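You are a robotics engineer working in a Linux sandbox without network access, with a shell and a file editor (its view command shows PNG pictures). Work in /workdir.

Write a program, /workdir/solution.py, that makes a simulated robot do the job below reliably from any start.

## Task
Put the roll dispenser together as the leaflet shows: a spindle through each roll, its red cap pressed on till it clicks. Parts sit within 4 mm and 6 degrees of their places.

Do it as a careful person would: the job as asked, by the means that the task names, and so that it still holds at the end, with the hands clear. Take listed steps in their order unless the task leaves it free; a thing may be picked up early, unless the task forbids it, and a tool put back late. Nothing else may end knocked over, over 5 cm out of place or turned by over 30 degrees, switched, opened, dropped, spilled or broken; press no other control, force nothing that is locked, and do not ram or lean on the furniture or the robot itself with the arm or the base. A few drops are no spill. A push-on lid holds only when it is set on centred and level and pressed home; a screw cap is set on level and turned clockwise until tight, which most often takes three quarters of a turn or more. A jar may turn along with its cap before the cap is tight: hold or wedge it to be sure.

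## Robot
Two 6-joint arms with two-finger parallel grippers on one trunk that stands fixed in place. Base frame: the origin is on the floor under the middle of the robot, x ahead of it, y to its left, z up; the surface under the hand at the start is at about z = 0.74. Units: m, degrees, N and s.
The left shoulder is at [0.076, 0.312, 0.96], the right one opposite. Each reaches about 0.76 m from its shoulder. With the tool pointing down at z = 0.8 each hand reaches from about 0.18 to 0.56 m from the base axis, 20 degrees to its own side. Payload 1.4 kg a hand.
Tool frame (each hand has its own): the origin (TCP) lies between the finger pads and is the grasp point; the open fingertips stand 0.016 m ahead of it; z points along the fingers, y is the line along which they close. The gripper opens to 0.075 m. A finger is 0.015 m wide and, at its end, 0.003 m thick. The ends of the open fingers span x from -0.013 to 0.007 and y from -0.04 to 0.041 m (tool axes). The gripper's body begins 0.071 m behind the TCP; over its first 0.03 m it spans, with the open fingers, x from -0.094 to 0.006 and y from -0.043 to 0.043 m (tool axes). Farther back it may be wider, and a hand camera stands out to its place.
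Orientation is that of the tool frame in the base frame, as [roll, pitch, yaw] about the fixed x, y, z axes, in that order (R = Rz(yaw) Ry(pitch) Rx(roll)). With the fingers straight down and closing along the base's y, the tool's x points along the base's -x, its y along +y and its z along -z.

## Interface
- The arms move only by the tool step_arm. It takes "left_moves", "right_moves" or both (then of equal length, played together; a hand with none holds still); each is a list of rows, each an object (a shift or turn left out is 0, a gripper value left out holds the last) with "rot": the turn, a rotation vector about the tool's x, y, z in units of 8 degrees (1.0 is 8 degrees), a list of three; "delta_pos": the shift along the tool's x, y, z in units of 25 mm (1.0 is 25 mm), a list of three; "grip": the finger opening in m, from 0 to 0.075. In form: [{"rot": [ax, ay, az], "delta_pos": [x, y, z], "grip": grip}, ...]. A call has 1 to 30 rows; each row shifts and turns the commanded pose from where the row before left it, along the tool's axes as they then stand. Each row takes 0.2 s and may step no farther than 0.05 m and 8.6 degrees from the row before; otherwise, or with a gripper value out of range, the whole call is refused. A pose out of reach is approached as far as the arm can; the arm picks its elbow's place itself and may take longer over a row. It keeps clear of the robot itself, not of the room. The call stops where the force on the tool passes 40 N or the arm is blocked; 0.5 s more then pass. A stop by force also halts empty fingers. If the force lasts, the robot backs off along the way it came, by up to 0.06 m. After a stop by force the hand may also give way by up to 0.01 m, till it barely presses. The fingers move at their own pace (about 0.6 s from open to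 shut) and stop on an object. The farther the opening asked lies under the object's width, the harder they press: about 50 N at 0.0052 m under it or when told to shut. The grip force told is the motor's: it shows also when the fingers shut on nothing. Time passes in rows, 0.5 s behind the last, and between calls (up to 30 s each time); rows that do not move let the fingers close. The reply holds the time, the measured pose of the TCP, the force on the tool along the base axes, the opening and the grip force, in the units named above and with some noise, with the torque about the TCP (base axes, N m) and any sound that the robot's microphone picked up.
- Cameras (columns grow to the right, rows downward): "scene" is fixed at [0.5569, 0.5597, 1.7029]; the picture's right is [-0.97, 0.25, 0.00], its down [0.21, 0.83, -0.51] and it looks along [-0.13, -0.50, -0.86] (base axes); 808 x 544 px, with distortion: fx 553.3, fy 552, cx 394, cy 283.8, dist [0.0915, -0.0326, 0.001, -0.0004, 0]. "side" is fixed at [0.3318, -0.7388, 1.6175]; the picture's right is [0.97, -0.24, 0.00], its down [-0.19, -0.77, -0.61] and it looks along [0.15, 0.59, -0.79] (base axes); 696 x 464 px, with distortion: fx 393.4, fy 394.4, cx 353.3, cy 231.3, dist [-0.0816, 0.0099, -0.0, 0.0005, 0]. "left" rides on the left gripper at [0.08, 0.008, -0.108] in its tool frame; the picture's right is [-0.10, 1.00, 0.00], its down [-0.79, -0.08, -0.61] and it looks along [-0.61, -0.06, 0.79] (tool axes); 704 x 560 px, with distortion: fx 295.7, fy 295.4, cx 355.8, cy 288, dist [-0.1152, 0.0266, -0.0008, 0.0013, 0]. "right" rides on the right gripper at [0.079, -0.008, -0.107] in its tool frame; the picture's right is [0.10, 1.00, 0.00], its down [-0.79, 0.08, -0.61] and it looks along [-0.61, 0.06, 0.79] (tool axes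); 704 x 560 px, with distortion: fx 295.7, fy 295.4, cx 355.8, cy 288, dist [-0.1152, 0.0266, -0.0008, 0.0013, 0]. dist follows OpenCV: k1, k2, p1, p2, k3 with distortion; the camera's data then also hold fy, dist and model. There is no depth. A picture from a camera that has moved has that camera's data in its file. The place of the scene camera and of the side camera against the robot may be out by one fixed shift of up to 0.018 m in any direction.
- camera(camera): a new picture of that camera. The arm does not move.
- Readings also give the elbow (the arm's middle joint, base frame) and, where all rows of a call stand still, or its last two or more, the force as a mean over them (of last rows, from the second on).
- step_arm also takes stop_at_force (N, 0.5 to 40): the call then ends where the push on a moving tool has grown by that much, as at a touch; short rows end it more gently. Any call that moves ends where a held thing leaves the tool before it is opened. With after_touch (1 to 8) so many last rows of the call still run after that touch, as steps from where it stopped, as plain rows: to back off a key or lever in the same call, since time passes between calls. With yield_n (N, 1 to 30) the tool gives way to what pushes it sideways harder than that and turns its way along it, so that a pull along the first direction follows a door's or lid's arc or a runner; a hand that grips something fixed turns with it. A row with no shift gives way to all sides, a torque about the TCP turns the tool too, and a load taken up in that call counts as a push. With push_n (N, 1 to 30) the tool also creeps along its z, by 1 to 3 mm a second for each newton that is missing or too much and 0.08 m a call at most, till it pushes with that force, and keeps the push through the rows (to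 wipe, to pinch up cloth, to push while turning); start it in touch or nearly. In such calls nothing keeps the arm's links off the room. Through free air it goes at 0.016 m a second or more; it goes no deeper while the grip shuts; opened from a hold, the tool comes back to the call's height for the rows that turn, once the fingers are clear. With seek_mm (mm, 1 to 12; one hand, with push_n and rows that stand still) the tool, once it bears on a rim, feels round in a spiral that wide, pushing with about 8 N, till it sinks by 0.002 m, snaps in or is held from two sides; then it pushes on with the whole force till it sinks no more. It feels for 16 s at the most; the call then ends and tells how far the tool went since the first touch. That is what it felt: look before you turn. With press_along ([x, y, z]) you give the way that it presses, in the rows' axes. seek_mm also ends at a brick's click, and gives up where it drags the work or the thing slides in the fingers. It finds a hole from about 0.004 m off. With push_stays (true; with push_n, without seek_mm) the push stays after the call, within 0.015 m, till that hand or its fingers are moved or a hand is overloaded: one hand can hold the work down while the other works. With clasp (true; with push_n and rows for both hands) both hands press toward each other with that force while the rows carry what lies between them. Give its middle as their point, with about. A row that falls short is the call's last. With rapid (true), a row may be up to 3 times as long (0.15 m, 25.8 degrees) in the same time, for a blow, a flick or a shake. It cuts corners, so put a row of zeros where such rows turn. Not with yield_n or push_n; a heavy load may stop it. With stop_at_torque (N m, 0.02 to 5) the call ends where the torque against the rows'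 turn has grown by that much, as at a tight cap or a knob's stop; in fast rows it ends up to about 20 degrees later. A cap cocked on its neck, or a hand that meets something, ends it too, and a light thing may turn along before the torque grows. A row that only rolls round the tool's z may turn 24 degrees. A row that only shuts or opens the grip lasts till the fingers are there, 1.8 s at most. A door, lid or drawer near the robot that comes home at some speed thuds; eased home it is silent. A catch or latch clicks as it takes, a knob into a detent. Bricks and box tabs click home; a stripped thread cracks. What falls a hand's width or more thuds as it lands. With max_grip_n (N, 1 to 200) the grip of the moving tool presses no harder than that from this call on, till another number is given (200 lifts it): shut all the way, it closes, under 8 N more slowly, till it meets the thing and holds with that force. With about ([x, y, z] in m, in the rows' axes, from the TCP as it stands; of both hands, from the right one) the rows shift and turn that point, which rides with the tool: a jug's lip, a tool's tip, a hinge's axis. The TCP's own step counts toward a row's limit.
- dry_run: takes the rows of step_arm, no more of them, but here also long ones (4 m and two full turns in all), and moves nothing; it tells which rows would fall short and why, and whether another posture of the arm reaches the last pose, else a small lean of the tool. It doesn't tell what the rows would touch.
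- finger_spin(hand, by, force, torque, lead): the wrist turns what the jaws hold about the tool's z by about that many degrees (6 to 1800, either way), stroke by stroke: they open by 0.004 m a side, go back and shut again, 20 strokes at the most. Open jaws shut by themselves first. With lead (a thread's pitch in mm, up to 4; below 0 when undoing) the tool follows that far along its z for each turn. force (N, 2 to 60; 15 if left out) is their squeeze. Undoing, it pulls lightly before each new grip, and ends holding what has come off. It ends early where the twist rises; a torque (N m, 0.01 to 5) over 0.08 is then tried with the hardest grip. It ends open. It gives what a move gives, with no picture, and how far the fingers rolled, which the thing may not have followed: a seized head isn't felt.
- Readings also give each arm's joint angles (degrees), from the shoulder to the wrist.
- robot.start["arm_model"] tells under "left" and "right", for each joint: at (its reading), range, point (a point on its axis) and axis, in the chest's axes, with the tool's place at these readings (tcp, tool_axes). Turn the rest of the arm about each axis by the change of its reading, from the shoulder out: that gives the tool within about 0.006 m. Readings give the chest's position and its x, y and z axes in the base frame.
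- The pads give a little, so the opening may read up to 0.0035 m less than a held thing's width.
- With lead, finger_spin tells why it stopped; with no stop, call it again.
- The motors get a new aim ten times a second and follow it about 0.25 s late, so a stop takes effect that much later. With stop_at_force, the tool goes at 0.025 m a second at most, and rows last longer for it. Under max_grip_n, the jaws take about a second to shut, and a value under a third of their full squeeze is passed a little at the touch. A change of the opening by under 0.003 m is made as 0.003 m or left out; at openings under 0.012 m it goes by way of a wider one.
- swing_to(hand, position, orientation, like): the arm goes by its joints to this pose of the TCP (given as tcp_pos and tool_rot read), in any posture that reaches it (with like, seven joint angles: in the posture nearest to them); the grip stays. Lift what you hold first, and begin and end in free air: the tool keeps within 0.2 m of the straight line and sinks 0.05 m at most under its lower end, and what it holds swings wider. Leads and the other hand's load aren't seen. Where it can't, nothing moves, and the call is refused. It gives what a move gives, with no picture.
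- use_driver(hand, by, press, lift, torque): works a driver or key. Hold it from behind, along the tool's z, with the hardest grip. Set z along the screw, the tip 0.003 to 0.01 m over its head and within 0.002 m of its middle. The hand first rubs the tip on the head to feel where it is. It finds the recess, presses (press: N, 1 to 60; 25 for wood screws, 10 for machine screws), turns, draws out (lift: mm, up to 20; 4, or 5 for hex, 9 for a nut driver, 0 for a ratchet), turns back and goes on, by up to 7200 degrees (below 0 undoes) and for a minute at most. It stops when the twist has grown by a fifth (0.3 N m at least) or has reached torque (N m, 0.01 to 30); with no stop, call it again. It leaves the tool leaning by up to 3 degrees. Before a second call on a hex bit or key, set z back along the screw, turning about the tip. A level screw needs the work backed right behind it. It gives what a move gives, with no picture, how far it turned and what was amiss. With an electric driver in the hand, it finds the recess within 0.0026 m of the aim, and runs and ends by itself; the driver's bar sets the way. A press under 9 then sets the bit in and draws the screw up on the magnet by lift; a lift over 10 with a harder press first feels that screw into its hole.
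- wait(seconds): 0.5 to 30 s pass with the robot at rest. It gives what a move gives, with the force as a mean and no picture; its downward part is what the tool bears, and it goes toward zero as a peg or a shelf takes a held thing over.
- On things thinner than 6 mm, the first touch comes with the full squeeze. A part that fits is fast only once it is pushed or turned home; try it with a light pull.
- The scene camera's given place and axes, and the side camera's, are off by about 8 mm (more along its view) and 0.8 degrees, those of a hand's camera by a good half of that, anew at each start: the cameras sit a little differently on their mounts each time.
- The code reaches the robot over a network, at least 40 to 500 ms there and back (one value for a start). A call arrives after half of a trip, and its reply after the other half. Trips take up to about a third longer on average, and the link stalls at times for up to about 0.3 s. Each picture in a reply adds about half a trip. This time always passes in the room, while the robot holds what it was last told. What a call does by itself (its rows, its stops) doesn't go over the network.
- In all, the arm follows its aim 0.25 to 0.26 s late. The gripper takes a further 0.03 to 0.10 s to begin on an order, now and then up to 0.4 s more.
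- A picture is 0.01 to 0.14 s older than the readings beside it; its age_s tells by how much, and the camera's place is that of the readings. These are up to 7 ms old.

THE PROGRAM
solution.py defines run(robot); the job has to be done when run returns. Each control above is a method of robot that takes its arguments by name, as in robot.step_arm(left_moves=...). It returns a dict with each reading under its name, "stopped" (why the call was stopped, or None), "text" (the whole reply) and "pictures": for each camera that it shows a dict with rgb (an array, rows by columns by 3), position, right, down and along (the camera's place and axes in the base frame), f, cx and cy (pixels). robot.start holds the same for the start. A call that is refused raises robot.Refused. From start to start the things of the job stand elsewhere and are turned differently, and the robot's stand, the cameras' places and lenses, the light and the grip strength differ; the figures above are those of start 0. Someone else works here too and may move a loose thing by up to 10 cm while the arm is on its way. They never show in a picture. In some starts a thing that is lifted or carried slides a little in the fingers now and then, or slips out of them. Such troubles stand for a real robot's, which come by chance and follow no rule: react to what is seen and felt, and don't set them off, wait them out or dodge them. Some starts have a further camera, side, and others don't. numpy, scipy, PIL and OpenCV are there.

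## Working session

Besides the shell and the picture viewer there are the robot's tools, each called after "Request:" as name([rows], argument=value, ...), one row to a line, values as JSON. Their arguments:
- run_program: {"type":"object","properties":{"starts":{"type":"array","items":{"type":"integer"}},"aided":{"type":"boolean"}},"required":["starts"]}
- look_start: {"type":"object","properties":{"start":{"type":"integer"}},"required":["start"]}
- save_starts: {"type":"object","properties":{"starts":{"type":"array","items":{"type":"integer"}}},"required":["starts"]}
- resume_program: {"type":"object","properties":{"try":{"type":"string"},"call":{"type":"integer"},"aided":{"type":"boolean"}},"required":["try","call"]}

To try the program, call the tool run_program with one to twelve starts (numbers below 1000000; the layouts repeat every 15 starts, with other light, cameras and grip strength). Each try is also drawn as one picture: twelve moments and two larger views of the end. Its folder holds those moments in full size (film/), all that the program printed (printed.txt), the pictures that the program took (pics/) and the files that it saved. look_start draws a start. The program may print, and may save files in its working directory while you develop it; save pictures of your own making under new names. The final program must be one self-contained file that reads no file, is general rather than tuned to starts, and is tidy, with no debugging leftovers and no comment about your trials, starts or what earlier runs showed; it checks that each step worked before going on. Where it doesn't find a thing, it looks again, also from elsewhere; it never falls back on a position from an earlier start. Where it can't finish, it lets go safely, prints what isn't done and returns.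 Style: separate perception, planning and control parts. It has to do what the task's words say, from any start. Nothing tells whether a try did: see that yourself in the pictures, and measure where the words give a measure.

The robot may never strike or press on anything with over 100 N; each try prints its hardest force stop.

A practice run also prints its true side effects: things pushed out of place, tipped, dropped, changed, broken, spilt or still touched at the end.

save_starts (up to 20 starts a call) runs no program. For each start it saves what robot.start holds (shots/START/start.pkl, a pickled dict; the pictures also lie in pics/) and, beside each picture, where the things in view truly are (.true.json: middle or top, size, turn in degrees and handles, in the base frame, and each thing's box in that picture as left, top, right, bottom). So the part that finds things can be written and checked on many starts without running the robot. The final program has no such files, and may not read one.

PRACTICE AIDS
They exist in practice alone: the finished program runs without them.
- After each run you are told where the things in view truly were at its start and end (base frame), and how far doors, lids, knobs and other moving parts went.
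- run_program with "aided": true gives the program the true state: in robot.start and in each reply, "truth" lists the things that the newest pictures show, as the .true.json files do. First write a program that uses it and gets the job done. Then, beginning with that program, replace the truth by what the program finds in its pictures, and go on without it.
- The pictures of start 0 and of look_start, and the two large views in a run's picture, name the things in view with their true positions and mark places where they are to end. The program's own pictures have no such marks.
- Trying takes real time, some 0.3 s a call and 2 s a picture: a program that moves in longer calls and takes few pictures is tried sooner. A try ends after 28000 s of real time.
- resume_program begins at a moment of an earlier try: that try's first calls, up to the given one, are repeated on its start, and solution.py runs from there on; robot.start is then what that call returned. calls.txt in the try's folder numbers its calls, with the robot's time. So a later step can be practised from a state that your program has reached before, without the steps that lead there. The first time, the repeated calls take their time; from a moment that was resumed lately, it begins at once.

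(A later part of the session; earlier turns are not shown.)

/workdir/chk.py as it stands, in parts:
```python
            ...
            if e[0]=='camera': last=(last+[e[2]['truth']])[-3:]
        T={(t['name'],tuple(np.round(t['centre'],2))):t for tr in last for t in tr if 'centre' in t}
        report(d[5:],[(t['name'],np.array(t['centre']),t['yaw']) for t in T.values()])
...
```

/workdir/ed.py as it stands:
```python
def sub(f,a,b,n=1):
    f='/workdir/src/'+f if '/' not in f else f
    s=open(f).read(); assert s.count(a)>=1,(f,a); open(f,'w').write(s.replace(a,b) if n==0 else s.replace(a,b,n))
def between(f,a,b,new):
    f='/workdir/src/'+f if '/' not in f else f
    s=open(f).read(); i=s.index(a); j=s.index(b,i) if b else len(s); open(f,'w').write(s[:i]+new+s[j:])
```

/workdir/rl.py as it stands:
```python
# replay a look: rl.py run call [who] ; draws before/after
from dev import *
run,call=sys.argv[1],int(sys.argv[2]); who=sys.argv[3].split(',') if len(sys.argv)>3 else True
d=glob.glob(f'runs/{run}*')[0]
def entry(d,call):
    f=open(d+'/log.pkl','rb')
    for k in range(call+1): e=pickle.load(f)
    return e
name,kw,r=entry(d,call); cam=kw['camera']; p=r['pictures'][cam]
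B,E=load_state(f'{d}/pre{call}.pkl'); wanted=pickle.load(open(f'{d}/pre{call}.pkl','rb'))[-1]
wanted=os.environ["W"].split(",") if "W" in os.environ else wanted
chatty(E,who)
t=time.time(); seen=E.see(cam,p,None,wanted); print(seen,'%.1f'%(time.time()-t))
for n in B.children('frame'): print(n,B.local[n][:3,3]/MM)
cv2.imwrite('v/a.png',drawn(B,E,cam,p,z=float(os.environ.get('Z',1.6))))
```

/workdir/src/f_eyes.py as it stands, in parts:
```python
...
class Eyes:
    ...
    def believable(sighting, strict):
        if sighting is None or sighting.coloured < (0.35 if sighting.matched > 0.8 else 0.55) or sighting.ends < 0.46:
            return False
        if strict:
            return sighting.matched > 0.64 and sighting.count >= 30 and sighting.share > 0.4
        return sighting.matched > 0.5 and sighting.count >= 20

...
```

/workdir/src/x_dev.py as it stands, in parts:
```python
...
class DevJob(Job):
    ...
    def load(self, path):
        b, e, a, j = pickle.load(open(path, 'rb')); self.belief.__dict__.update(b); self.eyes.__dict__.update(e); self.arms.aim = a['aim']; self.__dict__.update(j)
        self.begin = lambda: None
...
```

```bash
cd /workdir; sed -i "s/for t in tr if 'centre' in t}/for t in tr if 'centre' in t and 'yaw' in t}/" chk.py; python3 chk.py 024; grep -n "force" runs/024*/trace.txt | cut -c1-250;  grep -h -A1 RETAKE runs/024*/trace.txt | grep -v "^--" | cut -c1-170
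```

```text
024_start90 n 10 worst 1.8 | baki -1.3,-0.1 | clin -1.4,0.2 | food -1.7,-0.5 | spin 0.5,-0.4 | spin 0.4,-0.1 | spin -0.3,-0.6 | bar -0.7,-0.4 | cap 0.9,-0.7 | cap 0.1,0.1 | cap 0.7,-0.4
024_start91 n 10 worst 2.3 | baki -1.9,0.0 | clin -2.3,0.1 | food -0.9,0.8 | spin -0.4,0.2 | spin 0.4,0.1 | spin -0.3,1.1 | bar -0.6,1.1 | cap 0.2,0.7 | cap -0.2,0.8 | cap -0.4,-0.1
024_start92 n 10 worst 2.4 | baki 0.2,-0.2 | clin -1.5,1.2 | food -2.4,0.5 | spin -0.6,-0.2 | spin 0.2,-0.5 | spin -0.4,-0.0 | bar 1.3,-0.4 | cap -0.4,-1.2 | cap -0.9,0.3 | cap -0.1,0.0
024_start93 n 10 worst 1.8 | baki -1.4,-1.2 | clin -1.1,0.2 | food 0.2,0.5 | spin 0.9,-0.5 | spin 1.1,-0.1 | spin 0.8,0.1 | bar -0.6,0.4 | cap 1.0,0.2 | cap 1.1,-0.4 | cap 0.8,-0.2
024_start94 n 10 worst 2.3 | baki 1.9,1.3 | clin -0.4,0.2 | food -0.3,1.1 | spin -0.7,0.4 | spin 0.1,-0.1 | spin 0.9,-0.7 | bar -0.4,0.8 | cap 0.6,-1.2 | cap -0.1,0.2 | cap 0.3,0.6
024_start95 n 10 worst 2.3 | baki 1.1,0.0 | clin -0.2,1.1 | food 2.2,0.8 | spin 0.7,0.9 | spin -0.1,0.7 | spin 0.1,0.1 | bar -1.5,-0.8 | cap 0.3,1.0 | cap 0.7,0.2 | cap 0.4,0.4
7 RETAKE right 1.4s
9 LOOK right by survey 6.5s frame:2,4,0/0 rest:4,3,0/0 green:3,4,0/0 white:3,6,0/0 bar:4,1,0/0 s1:3,2,1/0 s3:3,3,0/0 c2:3,4,0/1
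344 RETAKE right 2.1s
346 LOOK right by confirm 5.0s frame:-5,10,0/0 green:-4,11,0/1 white:-5,10,0/0 brown:-5,10,0/0 ['MISSED', 'bar']
251 RETAKE right 2.0s
253 LOOK right by confirm 1.9s frame:-5,5,1/0 green:-4,5,0/0 white:-4,6,1/0 brown:-5,5,0/0 s1:-5,5,1/0 s2:-5,5,1/1 s3:-5,6,0/0
379 RETAKE right 2.0s
381 LOOK right by fit_bar 7.0s frame:-7,6,1/0 green:-7,6,0/0 white:-8,6,1/0 brown:-7,7,1/0 s2:-7,8,1/0
191 RETAKE left 2.2s
193 LOOK left by push_home 5.5s frame:-3,-3,1/-1 rest:-7,-6,0/-1 green:-2,-4,-1/0 white:-3,-3,0/0 brown:-3,-2,0/0 s1:-3,-4,2/180 s2:-2,-2,-2/14 c1:3,-4,-1/0 ['LOST', 'bar
371 RETAKE right 2.1s
373 LOOK right by confirm 4.9s frame:-3,-3,1/-1 green:-2,-3,0/-1 white:-3,-2,1/-1 brown:-2,-1,1/-1 s1:-2,0,1/179 s3:-3,0,2/-1 ['MISSED', 'bar']
68 RETAKE left 1.4s
70 LOOK left by lay_down 4.1s frame:-1,-4,0/0 green:-1,-4,-1/1 brown:-1,-2,0/0 c3:-2,-2,0/1
75 RETAKE left 1.4s
77 LOOK left by confirm 1.5s frame:1,-5,0/0 white:1,-3,0/0 brown:2,-3,0/-1 c1:2,-2,0/0 c2:2,-2,0/1 c3:1,-2,0/1
54 RETAKE left 1.9s
56 LOOK left by line_up 5.0s frame:7,-2,0/-1 rest:5,-3,0/0 white:9,-3,0/0 brown:8,-2,0/0 bar:5,-6,0/0 s1:3,-2,2/0 s3:4,-4,0/0
59 RETAKE left 1.3s
61 LOOK left by line_up 4.4s frame:7,-2,0/-1 white:9,-3,0/0 brown:8,-2,0/0 bar:4,-6,0/0 s1:3,-2,2/0 s2:4,-4,1/0
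69 RETAKE left 1.4s
71 LOOK left by confirm 2.9s frame:7,-1,0/-1 rest:5,-3,0/0 white:9,-3,0/0 brown:8,-2,0/0 bar:4,-6,0/-1 s1:4,-2,2/0 s2:4,-4,1/0 s3:4,-4,0/0 ['MISSED', 'green roll']
319 RETAKE left 2.3s
321 LOOK left by confirm 5.4s frame:9,-4,2/-1 rest:4,-4,0/0 green:9,-4,0/-1 brown:7,-1,1/-1 bar:4,-7,-1/0 s2:8,-4,0/179 ['MISSED', 'cap 2']
324 RETAKE left 1.8s
326 LOOK left by confirm 4.6s frame:8,-4,2/-1 green:7,-4,1/-1 white:6,-2,1/-1 brown:6,-1,1/-1 bar:4,-7,-1/0 s2:8,-6,1/179 s3:7,-4,0/179 c2:7,-1,0/-1 c3:8,0,-1/0
380 RETAKE left 1.9s
382 LOOK left by confirm 2.2s frame:7,-3,2/-1 green:8,-2,1/-1 white:7,-3,1/-1 brown:6,-2,1/0 bar:4,-7,-1/0 c1:10,-1,0/-1 c2:7,-2,-1/-1 c3:8,-2,0/-1
```

```bash
cd /workdir; grep -nE " (stop|block|over|halt)[a-z]*" runs/024*/trace.txt | cut -c10-250 | head; grep -hE "push(3[0-9]|40)" runs/024*/trace.txt | cut -c1-200 | head -12; sed -n 36,50p runs/024_start92/trace.txt | cut -c1-180; grep -A12 "^54 RETAKE" runs/024_start95/trace.txt | cut -c1-180
```

```text
  33 t93 approach>go>travel L n7 at[365 259 835] F[0 0 0] w58.0 lead[0 0 0 0 0 1] push0   
34 LOOK left by confirm 0.8s frame:-6,5,0/0 green:-6,6,0/0 brown:-4,6,0/0 c2:-6,6,0/-1 c3:-7,7,0/0
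  35 t96 close_in>descend>line L n3 at[365 256 801] F[-1 -1  1] w58.0 lead[0 0 0 0 0 0] push0   
  36 t97 close_in>descend>line L n3 at[365 257 769] F[ 1  0 -1] w58.0 lead[0 0 0 0 0 0] push0   
  37 t99 take>close_in>grip L n1 at[365 258 768] F[-2  0  0] w43.8 lead[0 0 0 0 0 0] push0   
  39 t103 fetch>lift>line L n5 at[365 257 826] F[ 0  0 -1] w0.0 lead[0 0 0 0 0 0] push0   
TROUBLE Trouble('the green roll is no longer in the left hand') ['attempt', 'method', 'seat_roll', 'fetch', 'lift', 'line', 'play', 'play', 'check_loads']
  40 t104 attempt>empty_hand>exert L n1 at[365 257 826] F[ 0 -1 -1] w0.0 lead[0 0 0 0 0 0] push0   
  41 t106 attempt>empty_hand>exert R n1 at[ 270 -424  971] F[0 0 0] w29.9 lead[0 0 0 0 1 0] push0   
  42 t108 park>retire>travel L n7 at[270 420 971] F[2 0 1] w0.0 lead[0 0 0 0 0 0] push0   
43 LOOK scene by take_stock 1.4s frame:-6,5,0/0 green:-6,7,0/0 white:-5,7,0/0 brown:-4,6,0/1 bar:-2,3,0/1 s2:-4,3,0/0 s3:-4,4,-1/0 c1:-6,7,0/0 c2:-6,6,0/-1 c3:-7,7,0/0
44 LOOK side by take_stock 0.8s frame:-6,5,0/0 rest:-4,4,0/0 green:-6,6,0/0 white:-5,7,0/0 brown:-5,6,0/1 bar:-2,3,0/1 s1:-4,4,-1/0 s2:-4,3,0/0 s3:-3,4,-1/0 c1:-6,7,0/0 c2:-6,6,0/-
==== look_for_fallen('green roll',) after call 44 t108
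45 LOOK scene by look_from_afar 0.9s frame:-6,5,0/0 green:-6,7,0/0 white:-5,7,0/0 brown:-5,6,0/1 bar:-2,3,0/1 s2:-4,3,0/0 s3:-3,4,-1/0 c1:-6,7,0/0 c2:-6,6,0/-1 c3:-7,7,0/0
46 LOOK side by look_from_afar 0.9s frame:-6,5,0/0 rest:-4,4,0/0 green:-6,6,0/0 white:-5,7,0/0 brown:-5,6,0/1 bar:-2,3,0/1 s1:-4,4,-1/0 s2:-4,3,0/0 s3:-3,4,-1/0 c1:-6,7,-1/0 c2:-6,
54 RETAKE left 1.9s
56 LOOK left by line_up 5.0s frame:7,-2,0/-1 rest:5,-3,0/0 white:9,-3,0/0 brown:8,-2,0/0 bar:5,-6,0/0 s1:3,-2,2/0 s3:4,-4,0/0
  57 t141 go>settle>line L n1 at[ 434 -156  838] F[-3  3 -1] w43.7 lead[ 0  0 -1  0 -1  0] push0 on frame [-88.3  76.2  89.4] [91.7 75.9 90.4]  
  58 t142 go>settle>line L n1 at[ 433 -155  835] F[ 2 -2 -2] w43.7 lead[ 0  0  0 -1  0  0] push0 on frame [-89.4  75.5  87.7] [90.6 75.2 87.7]  
59 RETAKE left 1.3s
61 LOOK left by line_up 4.4s frame:7,-2,0/-1 white:9,-3,0/0 brown:8,-2,0/0 bar:4,-6,0/0 s1:3,-2,2/0 s2:4,-4,1/0
  62 t152 settle_load>settle>line L n1 at[ 433 -154  833] F[ 2 -3 -2] w43.7 lead[ 0  0  0 -1  0  0] push0 on frame [-91.1  75.2  85.5] [88.9 75.  84.6]  
  63 t153 settle_load>settle>line L n1 at[ 433 -154  835] F[ 0 -1 -2] w43.7 lead[ 0  0  0 -1  0  0] push0 on frame [-90.3  75.2  87.5] [89.7 75.1 87.3]  
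  64 t154 method>seat_roll>line L n3 at[ 435 -155  811] F[-1  0 -1] w43.7 lead[ 0  0  0 -1  0  0] push0 on frame [-89.3  76.5  62.5] [90.7 76.7 64. ]  
  65 t155 method>seat_roll>line L n2 at[ 433 -154  794] F[ 1  0 -2] w43.7 lead[ 0  1 -1  0  0  0] push0 on frame [-89.9  75.8  46.3] [90.1 75.6 46.9]  
  66 t156 method>seat_roll>line L n2 at[ 433 -155  783] F[-4  4 -1] w43.7 lead[ 0  0 -1  0  0  0] push0 on frame [-89.1  75.6  35.5] [90.9 75.2 35.7]  
  67 t158 leave>let_go>grip L n1 at[ 434 -156  784] F[-3  2  0] w52.7 lead[0 0 0 0 0 0] push0   
  68 t159 let_go>back_off>line L n5 at[ 422 -120  834] F[ 3 -3 -1] w52.7 lead[0 0 0 0 0 0] push0   
```

```bash
cd /workdir; cat > stops.py <<'E'
import pickle,glob,sys,re
for d in sorted(glob.glob(f'runs/{sys.argv[1]}*')):
    f=open(d+'/log.pkl','rb'); k=-1; T=open(d+'/trace.txt').read().split('\n')
    while 1:
        try: n,kw,r=pickle.load(f); k+=1
        except Exception: break
        if k and r.get('stopped'):
            i=[i for i,l in enumerate(T) if re.match(r'\s+%d t'%(k+1),l)]
            print(d[5:],k,r['stopped'][:60],'rapid' if kw.get('rapid') else '',r.get('heard'),'|',T[i[0]][:150] if i else '')
E
python3 stops.py 024; python3 rl.py 024_start95 56 "green roll" | head -4 | cut -c1-150; cp v/a.png v/b.png;  python3 rl.py 024_start95 71 "green roll" | head -4| cut -c1-150; python3 - <<'E'
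import cv2,numpy as np
a,b=cv2.imread('/workdir/v/b.png'),cv2.imread('/workdir/v/a.png')
cv2.imwrite('/workdir/v/m.png',cv2.resize(np.hstack([a,b]),None,fx=0.65,fy=0.65,interpolation=cv2.INTER_AREA))
E
```

```text
024_start91 228 stopped in row 1 (right hand): the force on the tool passed  rapid snap |   229 t397 press_cap>push_on>exert L n1 at[453 441 780] F[1 3 4] w26.7 lead[0 0 0 0 0 0] push0 on frame [-123.2  -42.7   32.1] [57.3 -0.4 -0.2]  
024_start92 38 stopped in row 5 (left hand): the held thing left the tool;   None |   39 t103 fetch>lift>line L n5 at[365 257 826] F[ 0  0 -1] w0.0 lead[0 0 0 0 0 0] push0   
024_start92 72 stopped in row 5 (left hand): the held thing left the tool;   None |   73 t171 fetch>lift>line L n5 at[617 243 829] F[-1  0  0] w0.0 lead[0 0 0 0 0 0] push0   
024_start93 319 stopped in row 1 (left hand): the force on the tool passed i rapid snap |   320 t526 press_cap>push_on>exert L n1 at[295 253 779] F[ 2  2 -2] w27.0 lead[0 0 0 0 0 0] push0 on frame [-126.3  -43.7   34.8] [57.3  0.1  0.2]  
024_start95 259 stopped in row 2 (left hand): the force on the tool passed i rapid None |   260 t489 press_cap>push_on>exert L n2 at[274 -73 793] F[-2  2  1] w26.9 lead[0 0 0 0 0 0] push0 on frame [-124.3  -47.5   46.8] [57.3 -0.5  1.2]  
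024_start95 284 stopped in row 2 (right hand): the force on the tool passed  rapid None |   285 t524 press_cap>push_on>exert L n2 at[274 -70 790] F[-2  4  2] w26.9 lead[0 0 0 0 0 0] push0 on frame [-127.6  -46.6   44.6] [57.3 -0.3 -0.2]  
024_start95 350 stopped in row 2 (left hand): the force on the tool passed i rapid None |   351 t632 press_cap>push_on>exert L n2 at[330 -49 790] F[-1  5  1] w26.9 lead[0 0 0 0 0 0] push0 on frame [-127.7   13.1   43.4] [57.3 -0.1  0. ]  
024_start95 405 stopped in row 2 (left hand): the force on the tool passed i rapid snap |   406 t717 press_cap>push_on>exert L n2 at[386 -33 794] F[-2  4  4] w26.9 lead[0 0 0 0 0 0] push0 on frame [-125.1   72.5   44.8] [57.3 -0.1  0.5]  
    green roll left sd2.5 155 m0.79 c0.39 e96 sh0.84 surp 1.1 [ 434.44 -153.62  830.69] -70
    green roll left sd2.5 155 m0.79 c0.39 e96 sh0.84 surp 1.0 [ 429.82 -153.59  823.59] -70
    green roll left sd9.0 156 m0.79 c0.40 e96 sh0.84 surp 1.0 [ 429.92 -153.34  823.88] -70
    green roll left sd2.5 155 m0.79 c0.39 e96 sh0.84 surp 1.1 [ 434.44 -153.62  830.69] -70
    green roll left sd3.6 252 m0.76 c0.53 e153 sh0.85 surp 2.0 [ 436.65 -158.78  776.07] -71
    green roll left sd3.0 252 m0.77 c0.52 e158 sh0.85 surp 1.8 [ 436.37 -159.02  775.47] -71
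    green roll left sd5.8 257 m0.55 c0.52 e70 sh0.87 surp 21.1 [ 438.98 -168.05  773.67] -71
    green roll left sd4.4 244 m0.64 c0.57 e104 sh0.83 surp 1.0 [ 435.28 -156.52  775.05] -71
```

View /workdir/v/m.png

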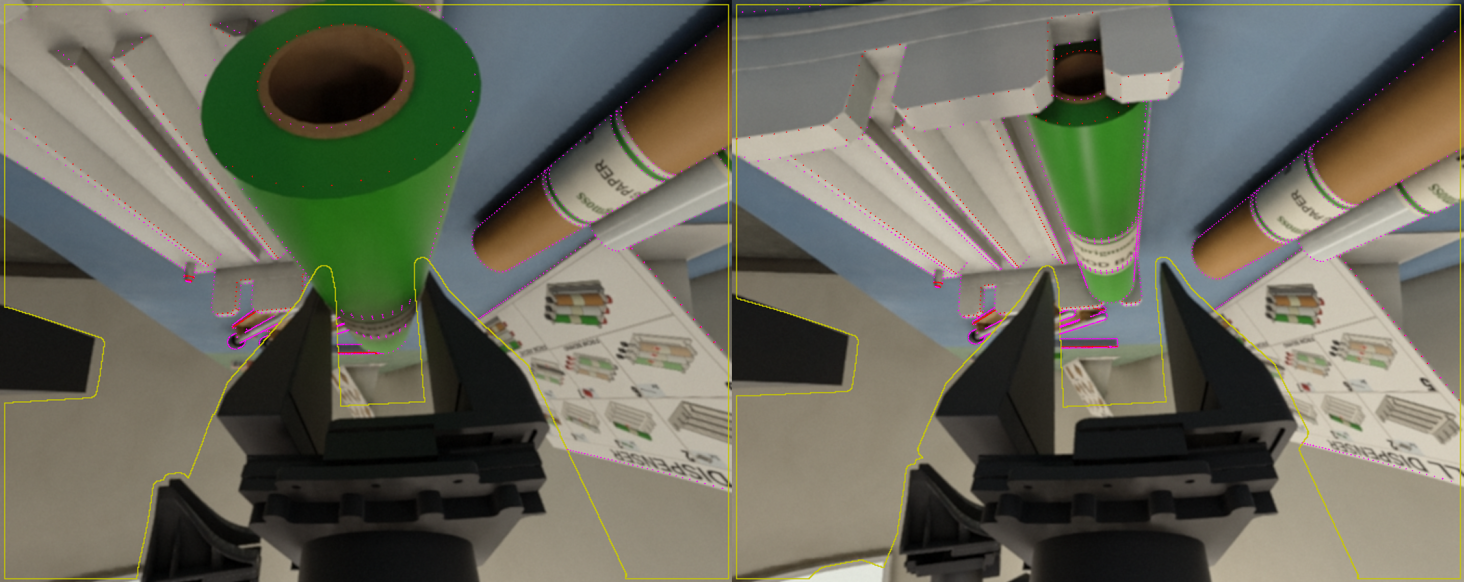

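```bash
cd /workdir; python3 - <<'E'
from ed import *
between('f_eyes.py','    def believable(sighting, strict):','    @staticmethod\n    def floor','''    def believable(sighting, strict):
        if sighting is None or sighting.ends < 0.46:
            return False
        if sighting.coloured < (0.35 if sighting.matched > (0.8 if strict else 0.72) else 0.55):
            return False
        if strict:
            return sighting.matched > 0.64 and sighting.count >= 30 and sighting.share > 0.4
        return sighting.matched > 0.5 and sighting.count >= 20

''')
E
awk '$1>=249 && $1<=318' runs/024_start95/trace.txt | grep -v "push[48] \|push1[269] \|push22" | cut -c1-175 | sed 's/press_cap>//; s/on frame//'
```

```text
249 LOOK left by press_cap 2.2s frame:6,-2,2/-1 green:8,-2,0/-1 s2:6,-1,1/179 c2:8,-3,-1/4
  250 t477 fit_cap>line L n1 at[269 -50 782] F[0 1 2] w26.7 lead[0 0 0 0 0 0] push0  [-147.6  -44.3   35.5] [57.3  0.3  0.3]  
  251 t478 settle_load>settle>line L n1 at[270 -52 783] F[-1  1  2] w26.7 lead[0 0 0 0 0 0] push0  [-145.2  -43.8   36.2] [57.3  0.3  0.4]  
  252 t479 settle_load>settle>line L n1 at[271 -52 782] F[-2  2  1] w26.7 lead[0 0 0 0 0 0] push0  [-145.2  -42.9   35.5] [57.3  0.1  0.1]  
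  253 t480 settle_load>settle>line L n1 at[269 -50 781] F[0 0 0] w26.7 lead[0 0 0 0 0 0] push0  [-147.2  -44.5   34.1] [57.3 -0.1 -0.5]  
  254 t481 push_on>line L n5 at[273 -63 781] F[-2  2  0] w26.7 lead[ 0  0  0 -1  0  0] push0  [-134.   -45.    34.4] [57.3 -0.5 -0.9]  
  255 t483 push_on>feel_for>line L n4 at[275 -64 781] F[0 0 0] w26.7 lead[ 0  0  0 -1  0  0] push0  [-132.   -43.7   34.1] [57.3 -0.2 -0.6]  
  260 t489 push_on>exert L n2 at[274 -73 793] F[-2  2  1] w26.9 lead[0 0 0 0 0 0] push0  [-124.3  -47.5   46.8] [57.3 -0.5  1.2]  
  260 t489 push_on>exert R n2 at[ 362 -315  780] F[ 0 -2  0] w26.9 lead[0 0 0 0 0 0] push0   
  261 t490 push_on>exert L n1 at[274 -73 793] F[-1  3  1] w26.9 lead[0 0 0 0 0 0] push0  [-124.2  -47.5   46.8] [57.3 -0.5  1.2]  
  261 t490 push_on>exert R n1 at[ 362 -315  780] F[ 2 -2  1] w26.9 lead[0 0 0 0 0 0] push0   
  262 t492 fit_cap>line L n4 at[272 -58 788] F[ 2 -2 -2] w26.9 lead[ 0  0  0  3  0 -1] push0  [-138.1  -44.5   41.7] [57.2 -0.1  3.2]  
263 LOOK left by press_cap 2.1s frame:7,-1,2/-1 green:7,-1,0/0 s2:6,-1,0/179 c2:9,-1,-1/25
  264 t496 fit_cap>line L n5 at[270 -50 781] F[ 0 -1  0] w26.9 lead[ 0 -1  1  3  0 -1] push0  [-147.6  -43.7   35.4] [57.3  0.2 -0.3]  
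  265 t497 settle_load>settle>line L n1 at[269 -51 781] F[-2  0  0] w26.9 lead[ 0 -1  0  3  0 -1] push0  [-147.1  -44.2   35.1] [57.3 -0.1  0. ]  
  266 t498 settle_load>settle>line L n1 at[271 -52 782] F[-1  1  0] w26.9 lead[ 0 -1  0  3  1 -1] push0  [-145.5  -43.5   36.5] [57.3 -0.   0.2]  
  267 t498 settle_load>settle>line L n1 at[270 -52 781] F[0 0 2] w26.9 lead[ 0 -1  1  3  1 -1] push0  [-145.8  -44.    35. ] [57.3 -0.1  0.1]  
  268 t500 push_on>line L n5 at[271 -59 776] F[-2  6  2] w26.9 lead[ 0 -1  0  2  1  0] push0  [-138.5  -45.2   29.7] [57.3 -0.1 -2. ]  
  269 t502 push_on>feel_for>line L n4 at[271 -59 775] F[-2  5  2] w26.9 lead[ 0 -1  0  1  1  0] push0  [-138.5  -45.3   29.2] [57.2  0.  -2.3]  
  270 t504 push_on>feel_for>line L n8 at[271 -59 774] F[ 1  2 -1] w26.9 lead[ 0 -1  0  1  1  0] push0  [-138.7  -44.9   27.7] [57.2  0.1 -2.5]  
  271 t505 fit_cap>line L n3 at[272 -58 784] F[ 1 -2 -2] w26.9 lead[ 0 -1  1  4  0 -1] push0  [-139.3  -44.2   38.7] [57.2  0.   2.8]  
272 LOOK left by press_cap 1.8s frame:7,-1,2/-1 s2:6,-1,0/179 c2:8,-2,-1/0
  273 t509 fit_cap>line L n3 at[268 -52 786] F[-1  0 -2] w26.9 lead[ 0 -1  0  4  1 -1] push0  [-146.3  -45.5   40.2] [57.3 -0.1  0.6]  
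  274 t510 settle_load>settle>line L n1 at[270 -52 786] F[-1  2  1] w26.9 lead[ 0 -1  0  5  1 -1] push0  [-146.2  -44.    39.9] [57.3 -0.   0.5]  
  275 t510 settle_load>settle>line L n1 at[270 -52 786] F[0 2 0] w26.9 lead[ 0 -1  0  5  1 -1] push0  [-146.   -43.7   39.7] [57.3  0.   0.1]  
  276 t511 settle_load>settle>line L n1 at[270 -52 785] F[-1  2  1] w26.9 lead[ 0 -1  0  4  1 -1] push0  [-146.1  -43.4   38.7] [57.3  0.1 -0.2]  
  277 t513 push_on>line L n5 at[273 -62 781] F[-3  3  2] w26.9 lead[ 0 -1  0  2  1  0] push0  [-135.5  -44.8   34.8] [57.3 -0.1 -1.7]  
  278 t515 push_on>feel_for>line L n4 at[273 -63 781] F[ 1 -1 -2] w26.9 lead[ 0 -1  0  3  1  0] push0  [-134.6  -44.6   35.5] [57.3 -0.2 -1.2]  
  279 t517 push_on>feel_for>line L n8 at[273 -66 782] F[ 2 -1 -3] w26.9 lead[ 0 -1  0  4  1 -1] push0  [-131.7  -45.6   36.3] [57.3 -0.5 -0.6]  
  285 t524 push_on>exert L n2 at[274 -70 790] F[-2  4  2] w26.9 lead[0 0 0 0 0 0] push0  [-127.6  -46.6   44.6] [57.3 -0.3 -0.2]  
  285 t524 push_on>exert R n2 at[ 361 -313  779] F[ 2 -5  5] w26.9 lead[0 0 0 0 0 0] push0   
  286 t525 push_on>exert L n1 at[274 -70 790] F[-1  4  2] w26.9 lead[0 0 0 0 0 0] push0  [-127.6  -46.6   44.6] [57.3 -0.3 -0.2]  
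  286 t525 push_on>exert R n1 at[ 361 -313  779] F[ 1 -6  5] w26.9 lead[0 0 0 0 0 0] push0   
  287 t526 fit_cap>line L n3 at[273 -57 787] F[ 2 -1 -2] w26.9 lead[ 0 -1  0  4  0 -1] push0  [-140.5  -42.9   42. ] [57.2  0.1  3.4]  
288 LOOK left by press_cap 2.2s frame:7,-2,2/-1 s2:6,-2,0/179 c2:8,-2,0/17
  289 t530 fit_cap>line L n2 at[269 -54 782] F[-1  2  2] w26.9 lead[ 0  0  0  4  1 -1] push0  [-144.3  -45.1   36. ] [57.3 -0.3  0.6]  
  290 t531 settle_load>settle>line L n1 at[268 -51 777] F[-1  2  2] w26.9 lead[ 0  0  0  4  1 -1] push0  [-147.2  -45.2   31.4] [57.3 -0.3 -0.1]  
  291 t532 settle_load>settle>line L n1 at[270 -51 777] F[0 1 1] w26.9 lead[ 0 -1  0  4  1 -1] push0  [-146.7  -43.7   31.8] [57.3 -0.1  0. ]  
  292 t533 settle_load>settle>line L n1 at[270 -52 778] F[0 0 0] w26.9 lead[ 0 -1  0  5  1 -1] push0  [-146.   -43.8   31.9] [57.3  0.1 -0.1]  
  293 t535 push_on>line L n5 at[272 -57 773] F[-3  7  2] w26.9 lead[0 0 0 1 0 0] push0  [-140.5  -43.7   27.4] [57.2  0.2 -2.9]  
  294 t536 push_on>feel_for>line L n4 at[273 -57 772] F[-2  5  1] w26.9 lead[0 0 0 1 0 0] push0  [-140.7  -42.8   26.2] [57.2  0.5 -3.1]  
  295 t538 push_on>feel_for>line L n8 at[272 -57 771] F[ 2  1 -2] w26.9 lead[ 0 -1  0  2  0  0] push0  [-140.8  -44.1   24.8] [57.2  0.3 -3.1]  
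  296 t540 fit_cap>line L n3 at[273 -57 786] F[ 1 -1 -2] w26.9 lead[ 0 -1  0  4  0 -1] push0  [-140.5  -43.    40.3] [57.2  0.1  3.2]  
297 LOOK left by press_cap 1.8s frame:7,-2,2/-1 s2:6,-2,0/179 c2:8,-2,0/15
  298 t543 fit_cap>line L n3 at[272 -51 783] F[ 0  0 -1] w26.9 lead[ 0 -1  0  5  1 -1] push0  [-146.4  -41.8   37.6] [57.3 -0.2  0.5]  
  299 t544 settle_load>settle>line L n1 at[272 -52 783] F[-1  1  0] w26.9 lead[ 0 -1  0  4  1 -1] push0  [-145.5  -41.8   37.4] [57.3 -0.2  0. ]  
  300 t545 settle_load>settle>line L n1 at[273 -50 781] F[-1  1  1] w26.9 lead[ 0 -1  0  4  1 -1] push0  [-146.6  -40.8   35. ] [57.3 -0.  -0.3]  
  301 t547 push_on>line L n5 at[274 -57 776] F[-3  9  4] w26.9 lead[0 0 0 2 1 0] push0  [-140.1  -41.8   30.2] [57.3 -0.1 -2.3]  
  302 t548 push_on>feel_for>line L n4 at[274 -57 775] F[-1  4  1] w26.9 lead[0 0 0 1 1 0] push0  [-140.3  -41.9   28.8] [57.2  0.  -2.6]  
  303 t550 push_on>feel_for>line L n8 at[274 -57 773] F[ 1  1 -2] w26.9 lead[ 0 -1  0  1  1  0] push0  [-140.4  -42.3   27. ] [57.2  0.1 -2.8]  
  304 t552 fit_cap>line L n3 at[273 -57 787] F[ 1 -2 -1] w26.9 lead[ 0 -1  0  4  0  0] push0  [-139.6  -43.    41.4] [57.2 -0.3  3.2]  
305 LOOK left by press_cap 2.0s frame:7,-2,2/-1 s2:7,-2,0/179 c2:8,-2,0/12
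  306 t556 fit_cap>line L n3 at[266 -53 783] F[ 0  1 -1] w26.9 lead[ 0 -1  0  5  1  0] push0  [-146.3  -48.8   37.4] [57.3 -0.2  0.7]  
  307 t556 settle_load>settle>line L n1 at[267 -53 783] F[-1  2  0] w26.9 lead[ 0 -1  0  5  1 -1] push0  [-145.7  -47.4   37.1] [57.3  0.1  0.3]  
  308 t557 settle_load>settle>line L n1 at[267 -53 782] F[0 0 1] w26.9 lead[ 0  0  0  5  1 -1] push0  [-146.1  -47.5   35.9] [57.3  0.1 -0.2]  
  309 t559 push_on>line L n5 at[273 -67 781] F[0 3 1] w26.9 lead[0 0 0 4 1 0] push0  [-131.1  -46.6   35.4] [57.3 -0.2 -0.6]  
  314 t566 push_on>exert L n7 at[275 -72 786] F[-1  2  3] w26.9 lead[0 0 0 5 1 0] push0  [-125.7  -46.3   40.1] [57.3 -0.4  0.8]  
  314 t566 push_on>exert R n7 at[ 361 -313  779] F[ 0 -5  5] w26.9 lead[0 0 0 0 0 0] push0   
  315 t567 let_go>grip L n1 at[275 -71 785] F[0 0 0] w41.8 lead[0 0 0 4 1 0] push0   
  316 t568 let_go>back_off>line L n4 at[264 -37 835] F[ 1 -2 -1] w41.8 lead[ 0 -1 -1  5  0 -1] push0   
  317 t570 fit_cap>let_go>grip R n1 at[ 360 -314  779] F[ 1 -1  0] w41.8 lead[0 0 0 0 0 0] push0   
  318 t571 let_go>back_off>line R n5 at[ 368 -335  837] F[ 0 -1 -1] w41.8 lead[ 0 -1  0 -1 -1  0] push0   
```

```bash
cd /workdir; ls; wc -l src/*.py; diff -rq src old/src_m; grep -n "def " src/k_job.py
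```

```text
a.txt
a0.pkl
a0.txt
a1.pkl
a1.txt
a2.txt
b.txt
b2.txt
build.py
c1.txt
c2.txt
chk.py
crop.py
dev.py
e1.py
e2.py
e3.py
e4.py
e5.py
ed.py
ends_012_start32.pkl
ends_012_start33.pkl
f0.txt
f1.txt
fake.py
fall.sh
fallen
finger.pkl
fit4b.pkl
fj1.txt
lg.py
mont.py
mount2.pkl
o0.txt
o1.txt
old
pics
pk.py
recA.txt
recB.txt
res_012_start32.pkl
res_012_start33.pkl
rl.py
runs
seq.pkl
shots
solution.py
sp.pkl
src
start0
stops.py
t1.py
t10.py
t11.py
t12.py
t13.py
t14.py
t15.py
t16.py
t17.py
t18.py
t19.py
t2.py
t20.py
t21.py
t22.py
t23.py
t24.py
t25.py
t26.py
t27.py
t28.py
t29.py
t3.py
t30.py
t31.py
t32.py
t33.py
t34.py
t35.py
t36.py
t37.py
t38.py
t39.py
t4.py
t40.py
t41.py
t42.py
t43.py
t44.py
t45.py
t46.py
t47.py
t48.py
t49.py
t5.py
t50.py
t51.py
t52.py
t53.py
t54.py
t55.py
t56.py
t57.py
t58.py
t59.py
t6.py
t60.py
t61.py
t62.py
t63.py
t64.py
t65.py
t66.py
t67.py
t68.py
t69.py
t7.py
t70.py
t71.py
t72.py
t73.py
t8.py
t9.py
top.py
tops.pkl
tr.py
v
zoom.py
   135 src/a_geom.py
    81 src/b_kin.py
   287 src/c_shape.py
   226 src/d_belief.py
   210 src/e_view.py
   505 src/f_eyes.py
   256 src/g_plan.py
   330 src/h_work.py
   176 src/i_arms.py
   300 src/j_hands.py
   466 src/k_job.py
     2 src/l_run.py
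   105 src/x_dev.py
    11 src/y_drop.py
  3090 total
Files src/f_eyes.py and old/src_m/f_eyes.py differ
18:    def __init__(self, robot):
22:    def open_steps(self):
38:    def off_place(self, cradle, limit):
45:    def adjustments(self, cradle, limit, most_tries=np.inf):
49:    def open_cradles(self, names):
52:    def unfitted(self, names):
61:    def run(self):
80:    def attempt(work, *arguments):
89:    def begin(self):
98:    def inspect(self):
102:    def take_stock(self):
109:    def clear_hands(self):
115:    def empty_hand(self, hand):
129:    def set_down_here(self, hand, name):
139:    def in_frame(self, name):
142:    def fix_to_frame(self, name, place):
145:    def line_up(self, hand, place, camera, points, sag=0.0):
160:    def tool_at(self, hand, place):
163:    def load_miss(self, hand, place, points=((0, 0, 0),)):
167:    def settle_load(self, hand, place, tolerance, points=((0, 0, 0),)):
171:    def feel_for(self, hand, across, is_in):
179:    def route_on_frame(self, hand, station):
183:    def frame_is_placed(self):
189:    def place_frame(self):
208:    def slide_frame(self, hand, way):
224:    def seat_roll(self, cradle):
227:        def station():
239:    def leave(self, hand, name, cradle):
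246:    def adjust(self, name, cradle):
262:    def choose_part(self, names, station):
283:    def fit_spindle(self):
301:    def aim_spindle(self, lane, aside):
305:        def rays(azimuths, tilts):
320:    def watch_tip(self, lane, rays):
332:    def slide(self, place, speed=0.025):
342:    def enter(self, lane):
349:    def push_home(self, lane):
361:    def draw_out(self, lane):
367:    def fit_cap(self):
385:    def hold_knob(self, spindle):
394:    def press_cap(self, name, cradle, spindle):
416:    def push_on(self, name, place):
421:        def shortfall():
424:        def pushes(force):
438:    def fit_bar(self):
447:        def height():
```

```bash
cd /workdir; cat src/i_arms.py
```

```text
# ======================================================================================
# Control
# ======================================================================================
class Trouble(Exception):
    """A step didn't work; the message says what was seen or felt."""


class Crowded(Trouble):
    """The robot kept a hand short of its aim, as it does to keep the arms apart."""


Push = namedtuple('Push', 'force point')
NO_PUSH = Push(np.zeros(3), np.zeros(3))
TOOL_POINTS = ((0, 0, 0), (0.05, 0, 0), (0, 0.05, 0))


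def lead_for(push, q):
    """The angles by which the motors have to lead the joints for the tool to exert a push."""
    T, points, axes = chain(q)
    return np.cross(axes, apply(T, push.point) - points) @ push.force / JOINT_STIFFNESS


def within_limits(q):
    return np.clip(q, JOINT_LOW + (0, 0, ELBOW_KINK, 0, 0, 0), JOINT_HIGH)


class Arms:
    """Moves the tools to where they truly are to be, and keeps the belief's readings fresh.

    The joints are springs: to bear a load, each motor's aim has to lead its joint by some angle.
    A stretched arm follows its readings less well, so it moves slowly.
    """
    ROW_TIME, ROW_TURN, ROW_SHIFT, STRETCHED = 0.2, 8 * DEG, 0.025, ELBOW_KINK + 30 * DEG

    def __init__(self, robot, belief):
        self.robot, self.belief = robot, belief
        self.push, self.clicks = dict.fromkeys(HANDS, NO_PUSH), 0
        self.take(robot.start)
        self.aim = dict(belief.read_joints)

    def take(self, reply):
        self.reply = reply
        self.clicks += any(word in str(reply.get('heard')) for word in ('snap', 'click'))
        for hand in HANDS:
            self.belief.set_reading(hand, self.reading(hand))
            self.belief.opening[hand] = reply[f'{hand}_width']

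    def reading(self, hand):
        R = Rotation.from_euler('xyz', self.reply[f'{hand}_tool_rot'], degrees=True).as_matrix()
        return pose(self.reply[f'{hand}_tcp_pos'], R)

    def thrust(self, hand):
        """The force that pushes the tool back along its fingers."""
        return -self.reading(hand)[:3, 2] @ self.reply[f'{hand}_wrist_force']

    def spare_lead(self, hand):
        """The lead beyond what the hand's push takes, which friction and unknown loads take up."""
        q = self.belief.read_joints[hand]
        return self.aim[hand] - q - lead_for(self.push[hand], q)

    def aims(self, hand, joints, speed, ease=False):
        """The motors' aims, row by row, that go through these true joint angles; with ease they shed the spare lead."""
        way = np.vstack([self.belief.joints(hand), *joints]) - self.belief.local[f'joints {hand}']
        way = np.vstack([way[0], *(joint_line(a, b, 2 * DEG) for a, b in zip(way, way[1:]))])
        spare = np.outer(np.linspace(1, 1 - ease, len(way)), self.spare_lead(hand))
        way += [lead_for(self.push[hand], q) for q in way] + spare
        way[1:] = within_limits(way[1:])
        poses = [chain(q)[0] for q in way]
        twists = np.array([twist_between(a, b) for a, b in zip(poses, poses[1:])])
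        turns = np.maximum(norm(twists[:, 3:], axis=1), 0.9 * np.abs(np.diff(way, axis=0)).max(1))
        paces = np.minimum(speed / 0.15, np.where(way[1:, 2] < self.STRETCHED, 0.33, 1))
        shares = np.maximum(norm(twists[:, :3], axis=1) / (speed * self.ROW_TIME), turns / (self.ROW_TURN * paces))
        clock = np.r_[0, np.cumsum(shares + 1e-9)]
        ticks = np.linspace(0, clock[-1], int(clock[-1]) + 2)[1:]
        return list(np.transpose([np.interp(ticks, clock, q) for q in way.T]))

    def rows(self, hand, aims):
        poses = [chain(q)[0] for q in [self.aim[hand], *aims]]
        steps = [inverse(a) @ b for a, b in zip(poses, poses[1:])]
        return [{'rot': list(turn_vector(step[:3, :3]) / self.ROW_TURN),
                 'delta_pos': list(step[:3, 3] / self.ROW_SHIFT)} for step in steps]

    def play(self, aims, grips=None, **options):
        """Moves the hands through rows of aims of one length; returns the trouble that cut this short, if any."""
        for first in range(0, len(next(iter(aims.values()))), 30):
            moves = {f'{hand}_moves': self.rows(hand, own[first:first + 30]) for hand, own in aims.items()}
            for hand, opening in (grips or {}).items():
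                moves[f'{hand}_moves'][0]['grip'] = opening
            try:
                self.take(self.robot.step_arm(**moves, **options))
            except self.robot.Refused as refusal:
                raise Trouble(f'a move was refused: {refusal}') from None
            stopped = self.reply['stopped']
            short = [hand for hand in aims if f'{hand} hand out of reach' in self.reply['text']]
            if stopped:
                self.push.update(dict.fromkeys(aims, NO_PUSH))
                self.rest(1)
            for hand, own in aims.items():
                q = self.belief.read_joints[hand]
                self.aim[hand] = q + lead_for(self.push[hand], q) if stopped or hand in short else own[:first + 30][-1]
            self.check_loads()
            if stopped or short:
                return Trouble(f'a move was {stopped}') if stopped else Crowded(f'the {short[0]} hand was kept short')
        return None

    def rest(self, seconds):
        self.take(self.robot.wait(seconds=seconds))

    def check_loads(self):
        for hand in HANDS:
            load = self.belief.load(hand)
            if load and self.belief.opening[hand] < 0.6 * HOLDS[load].width:
                self.belief.let_fall(load)
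                raise Trouble(f'the {load} is no longer in the {hand} hand')

    def joints_for(self, hand, tools):
        joints, room = self.belief.joints_for(hand, tools)
        if np.min(room) < min(self.belief.joints_for(hand, self.belief.pose(hand))[1], 0) - 1.5 * DEG:
            raise Trouble(f'the {hand} hand cannot reach there')
        return joints

    def way_to(self, hand, tool, opening=None):
        return plan_way(self.belief, hand, self.joints_for(hand, tool), max(self.belief.opening[hand], opening or 0))

    def travel(self, hand, way, opening=None, speed=0.19):
        """Goes through the air along a planned way."""
        empty = not self.belief.load(hand)
        trouble = self.play({hand: self.aims(hand, way, speed, empty)}, None if opening is None else {hand: opening})
        if trouble and self.miss(hand, self.belief.tool_at(hand, way[-1])) > 0.025:
            raise trouble
        if empty and np.abs(self.spare_lead(hand)).max() > 1.2 * DEG:
            self.aim[hand] = self.belief.read_joints[hand]

    def line(self, hand, *tools, speed=0.08, ease=False):
        """Goes along straight lines through the poses."""
        corners = [self.belief.pose(hand), *tools]
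        poses = [T for a, b in zip(corners, corners[1:]) for T in line_of_poses(a, b, 0.01)]
        trouble = self.play({hand: self.aims(hand, self.joints_for(hand, poses), speed, ease)})
        if trouble and not (isinstance(trouble, Crowded) and self.miss(hand, tools[-1]) < 3 * MM):
            raise trouble

    def miss(self, hand, tool, points=TOOL_POINTS):
        """How far the worst of these points of the tool's frame is from where the pose would have it."""
        return norm(apply(self.belief.pose(hand), points) - apply(tool, points), axis=1).max()

    def settle(self, hand, tool, tolerance=1.5 * MM, points=TOOL_POINTS[:1]):
        """Works off what the soft joints fall short by."""
        for _ in range(3):
            if self.miss(hand, tool, points) > tolerance:
                self.line(hand, tool)

    def aim_for(self, hand, push):
        q = self.belief.read_joints[hand]
        return within_limits(q + self.spare_lead(hand) + lead_for(push, q))

    def can_keep(self, pushes):
        """Whether the aims stay so near to the tools that the robot doesn't take the arms for blocked."""
        return all(norm((chain(self.aim_for(hand, push))[0] - chain(self.belief.read_joints[hand])[0])[:3, 3]) < 0.092
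                   for hand, push in pushes.items())

    def have_room(self, pushes):
        """Whether the joints' ranges allow for the leads that the pushes take."""
        aims = np.array([q + lead_for(pushes[hand], q) for hand, q in self.belief.read_joints.items()])
        return np.abs(aims - within_limits(aims)).max() < 3 * DEG

    def exert(self, pushes, sharply=False):
        """Changes the hands' pushes (forces in the base frame, at points of the tools) without moving them."""
        goals = {hand: self.aim_for(hand, push) for hand, push in pushes.items()}
        count = int(max(norm(goals[hand] - self.aim[hand]) for hand in goals) / ((23 if sharply else 2.5) * DEG)) + 1
        self.push.update(pushes)
        aims = {hand: list(np.linspace(self.aim[hand], goals[hand], count + 1)[1:]) for hand in goals}
        return self.play(aims, rapid=sharply)

    def grip(self, hand, opening, force=200):
        self.play({hand: [self.aim[hand]]}, {hand: opening}, max_grip_n=force)
        return self.belief.opening[hand]
```

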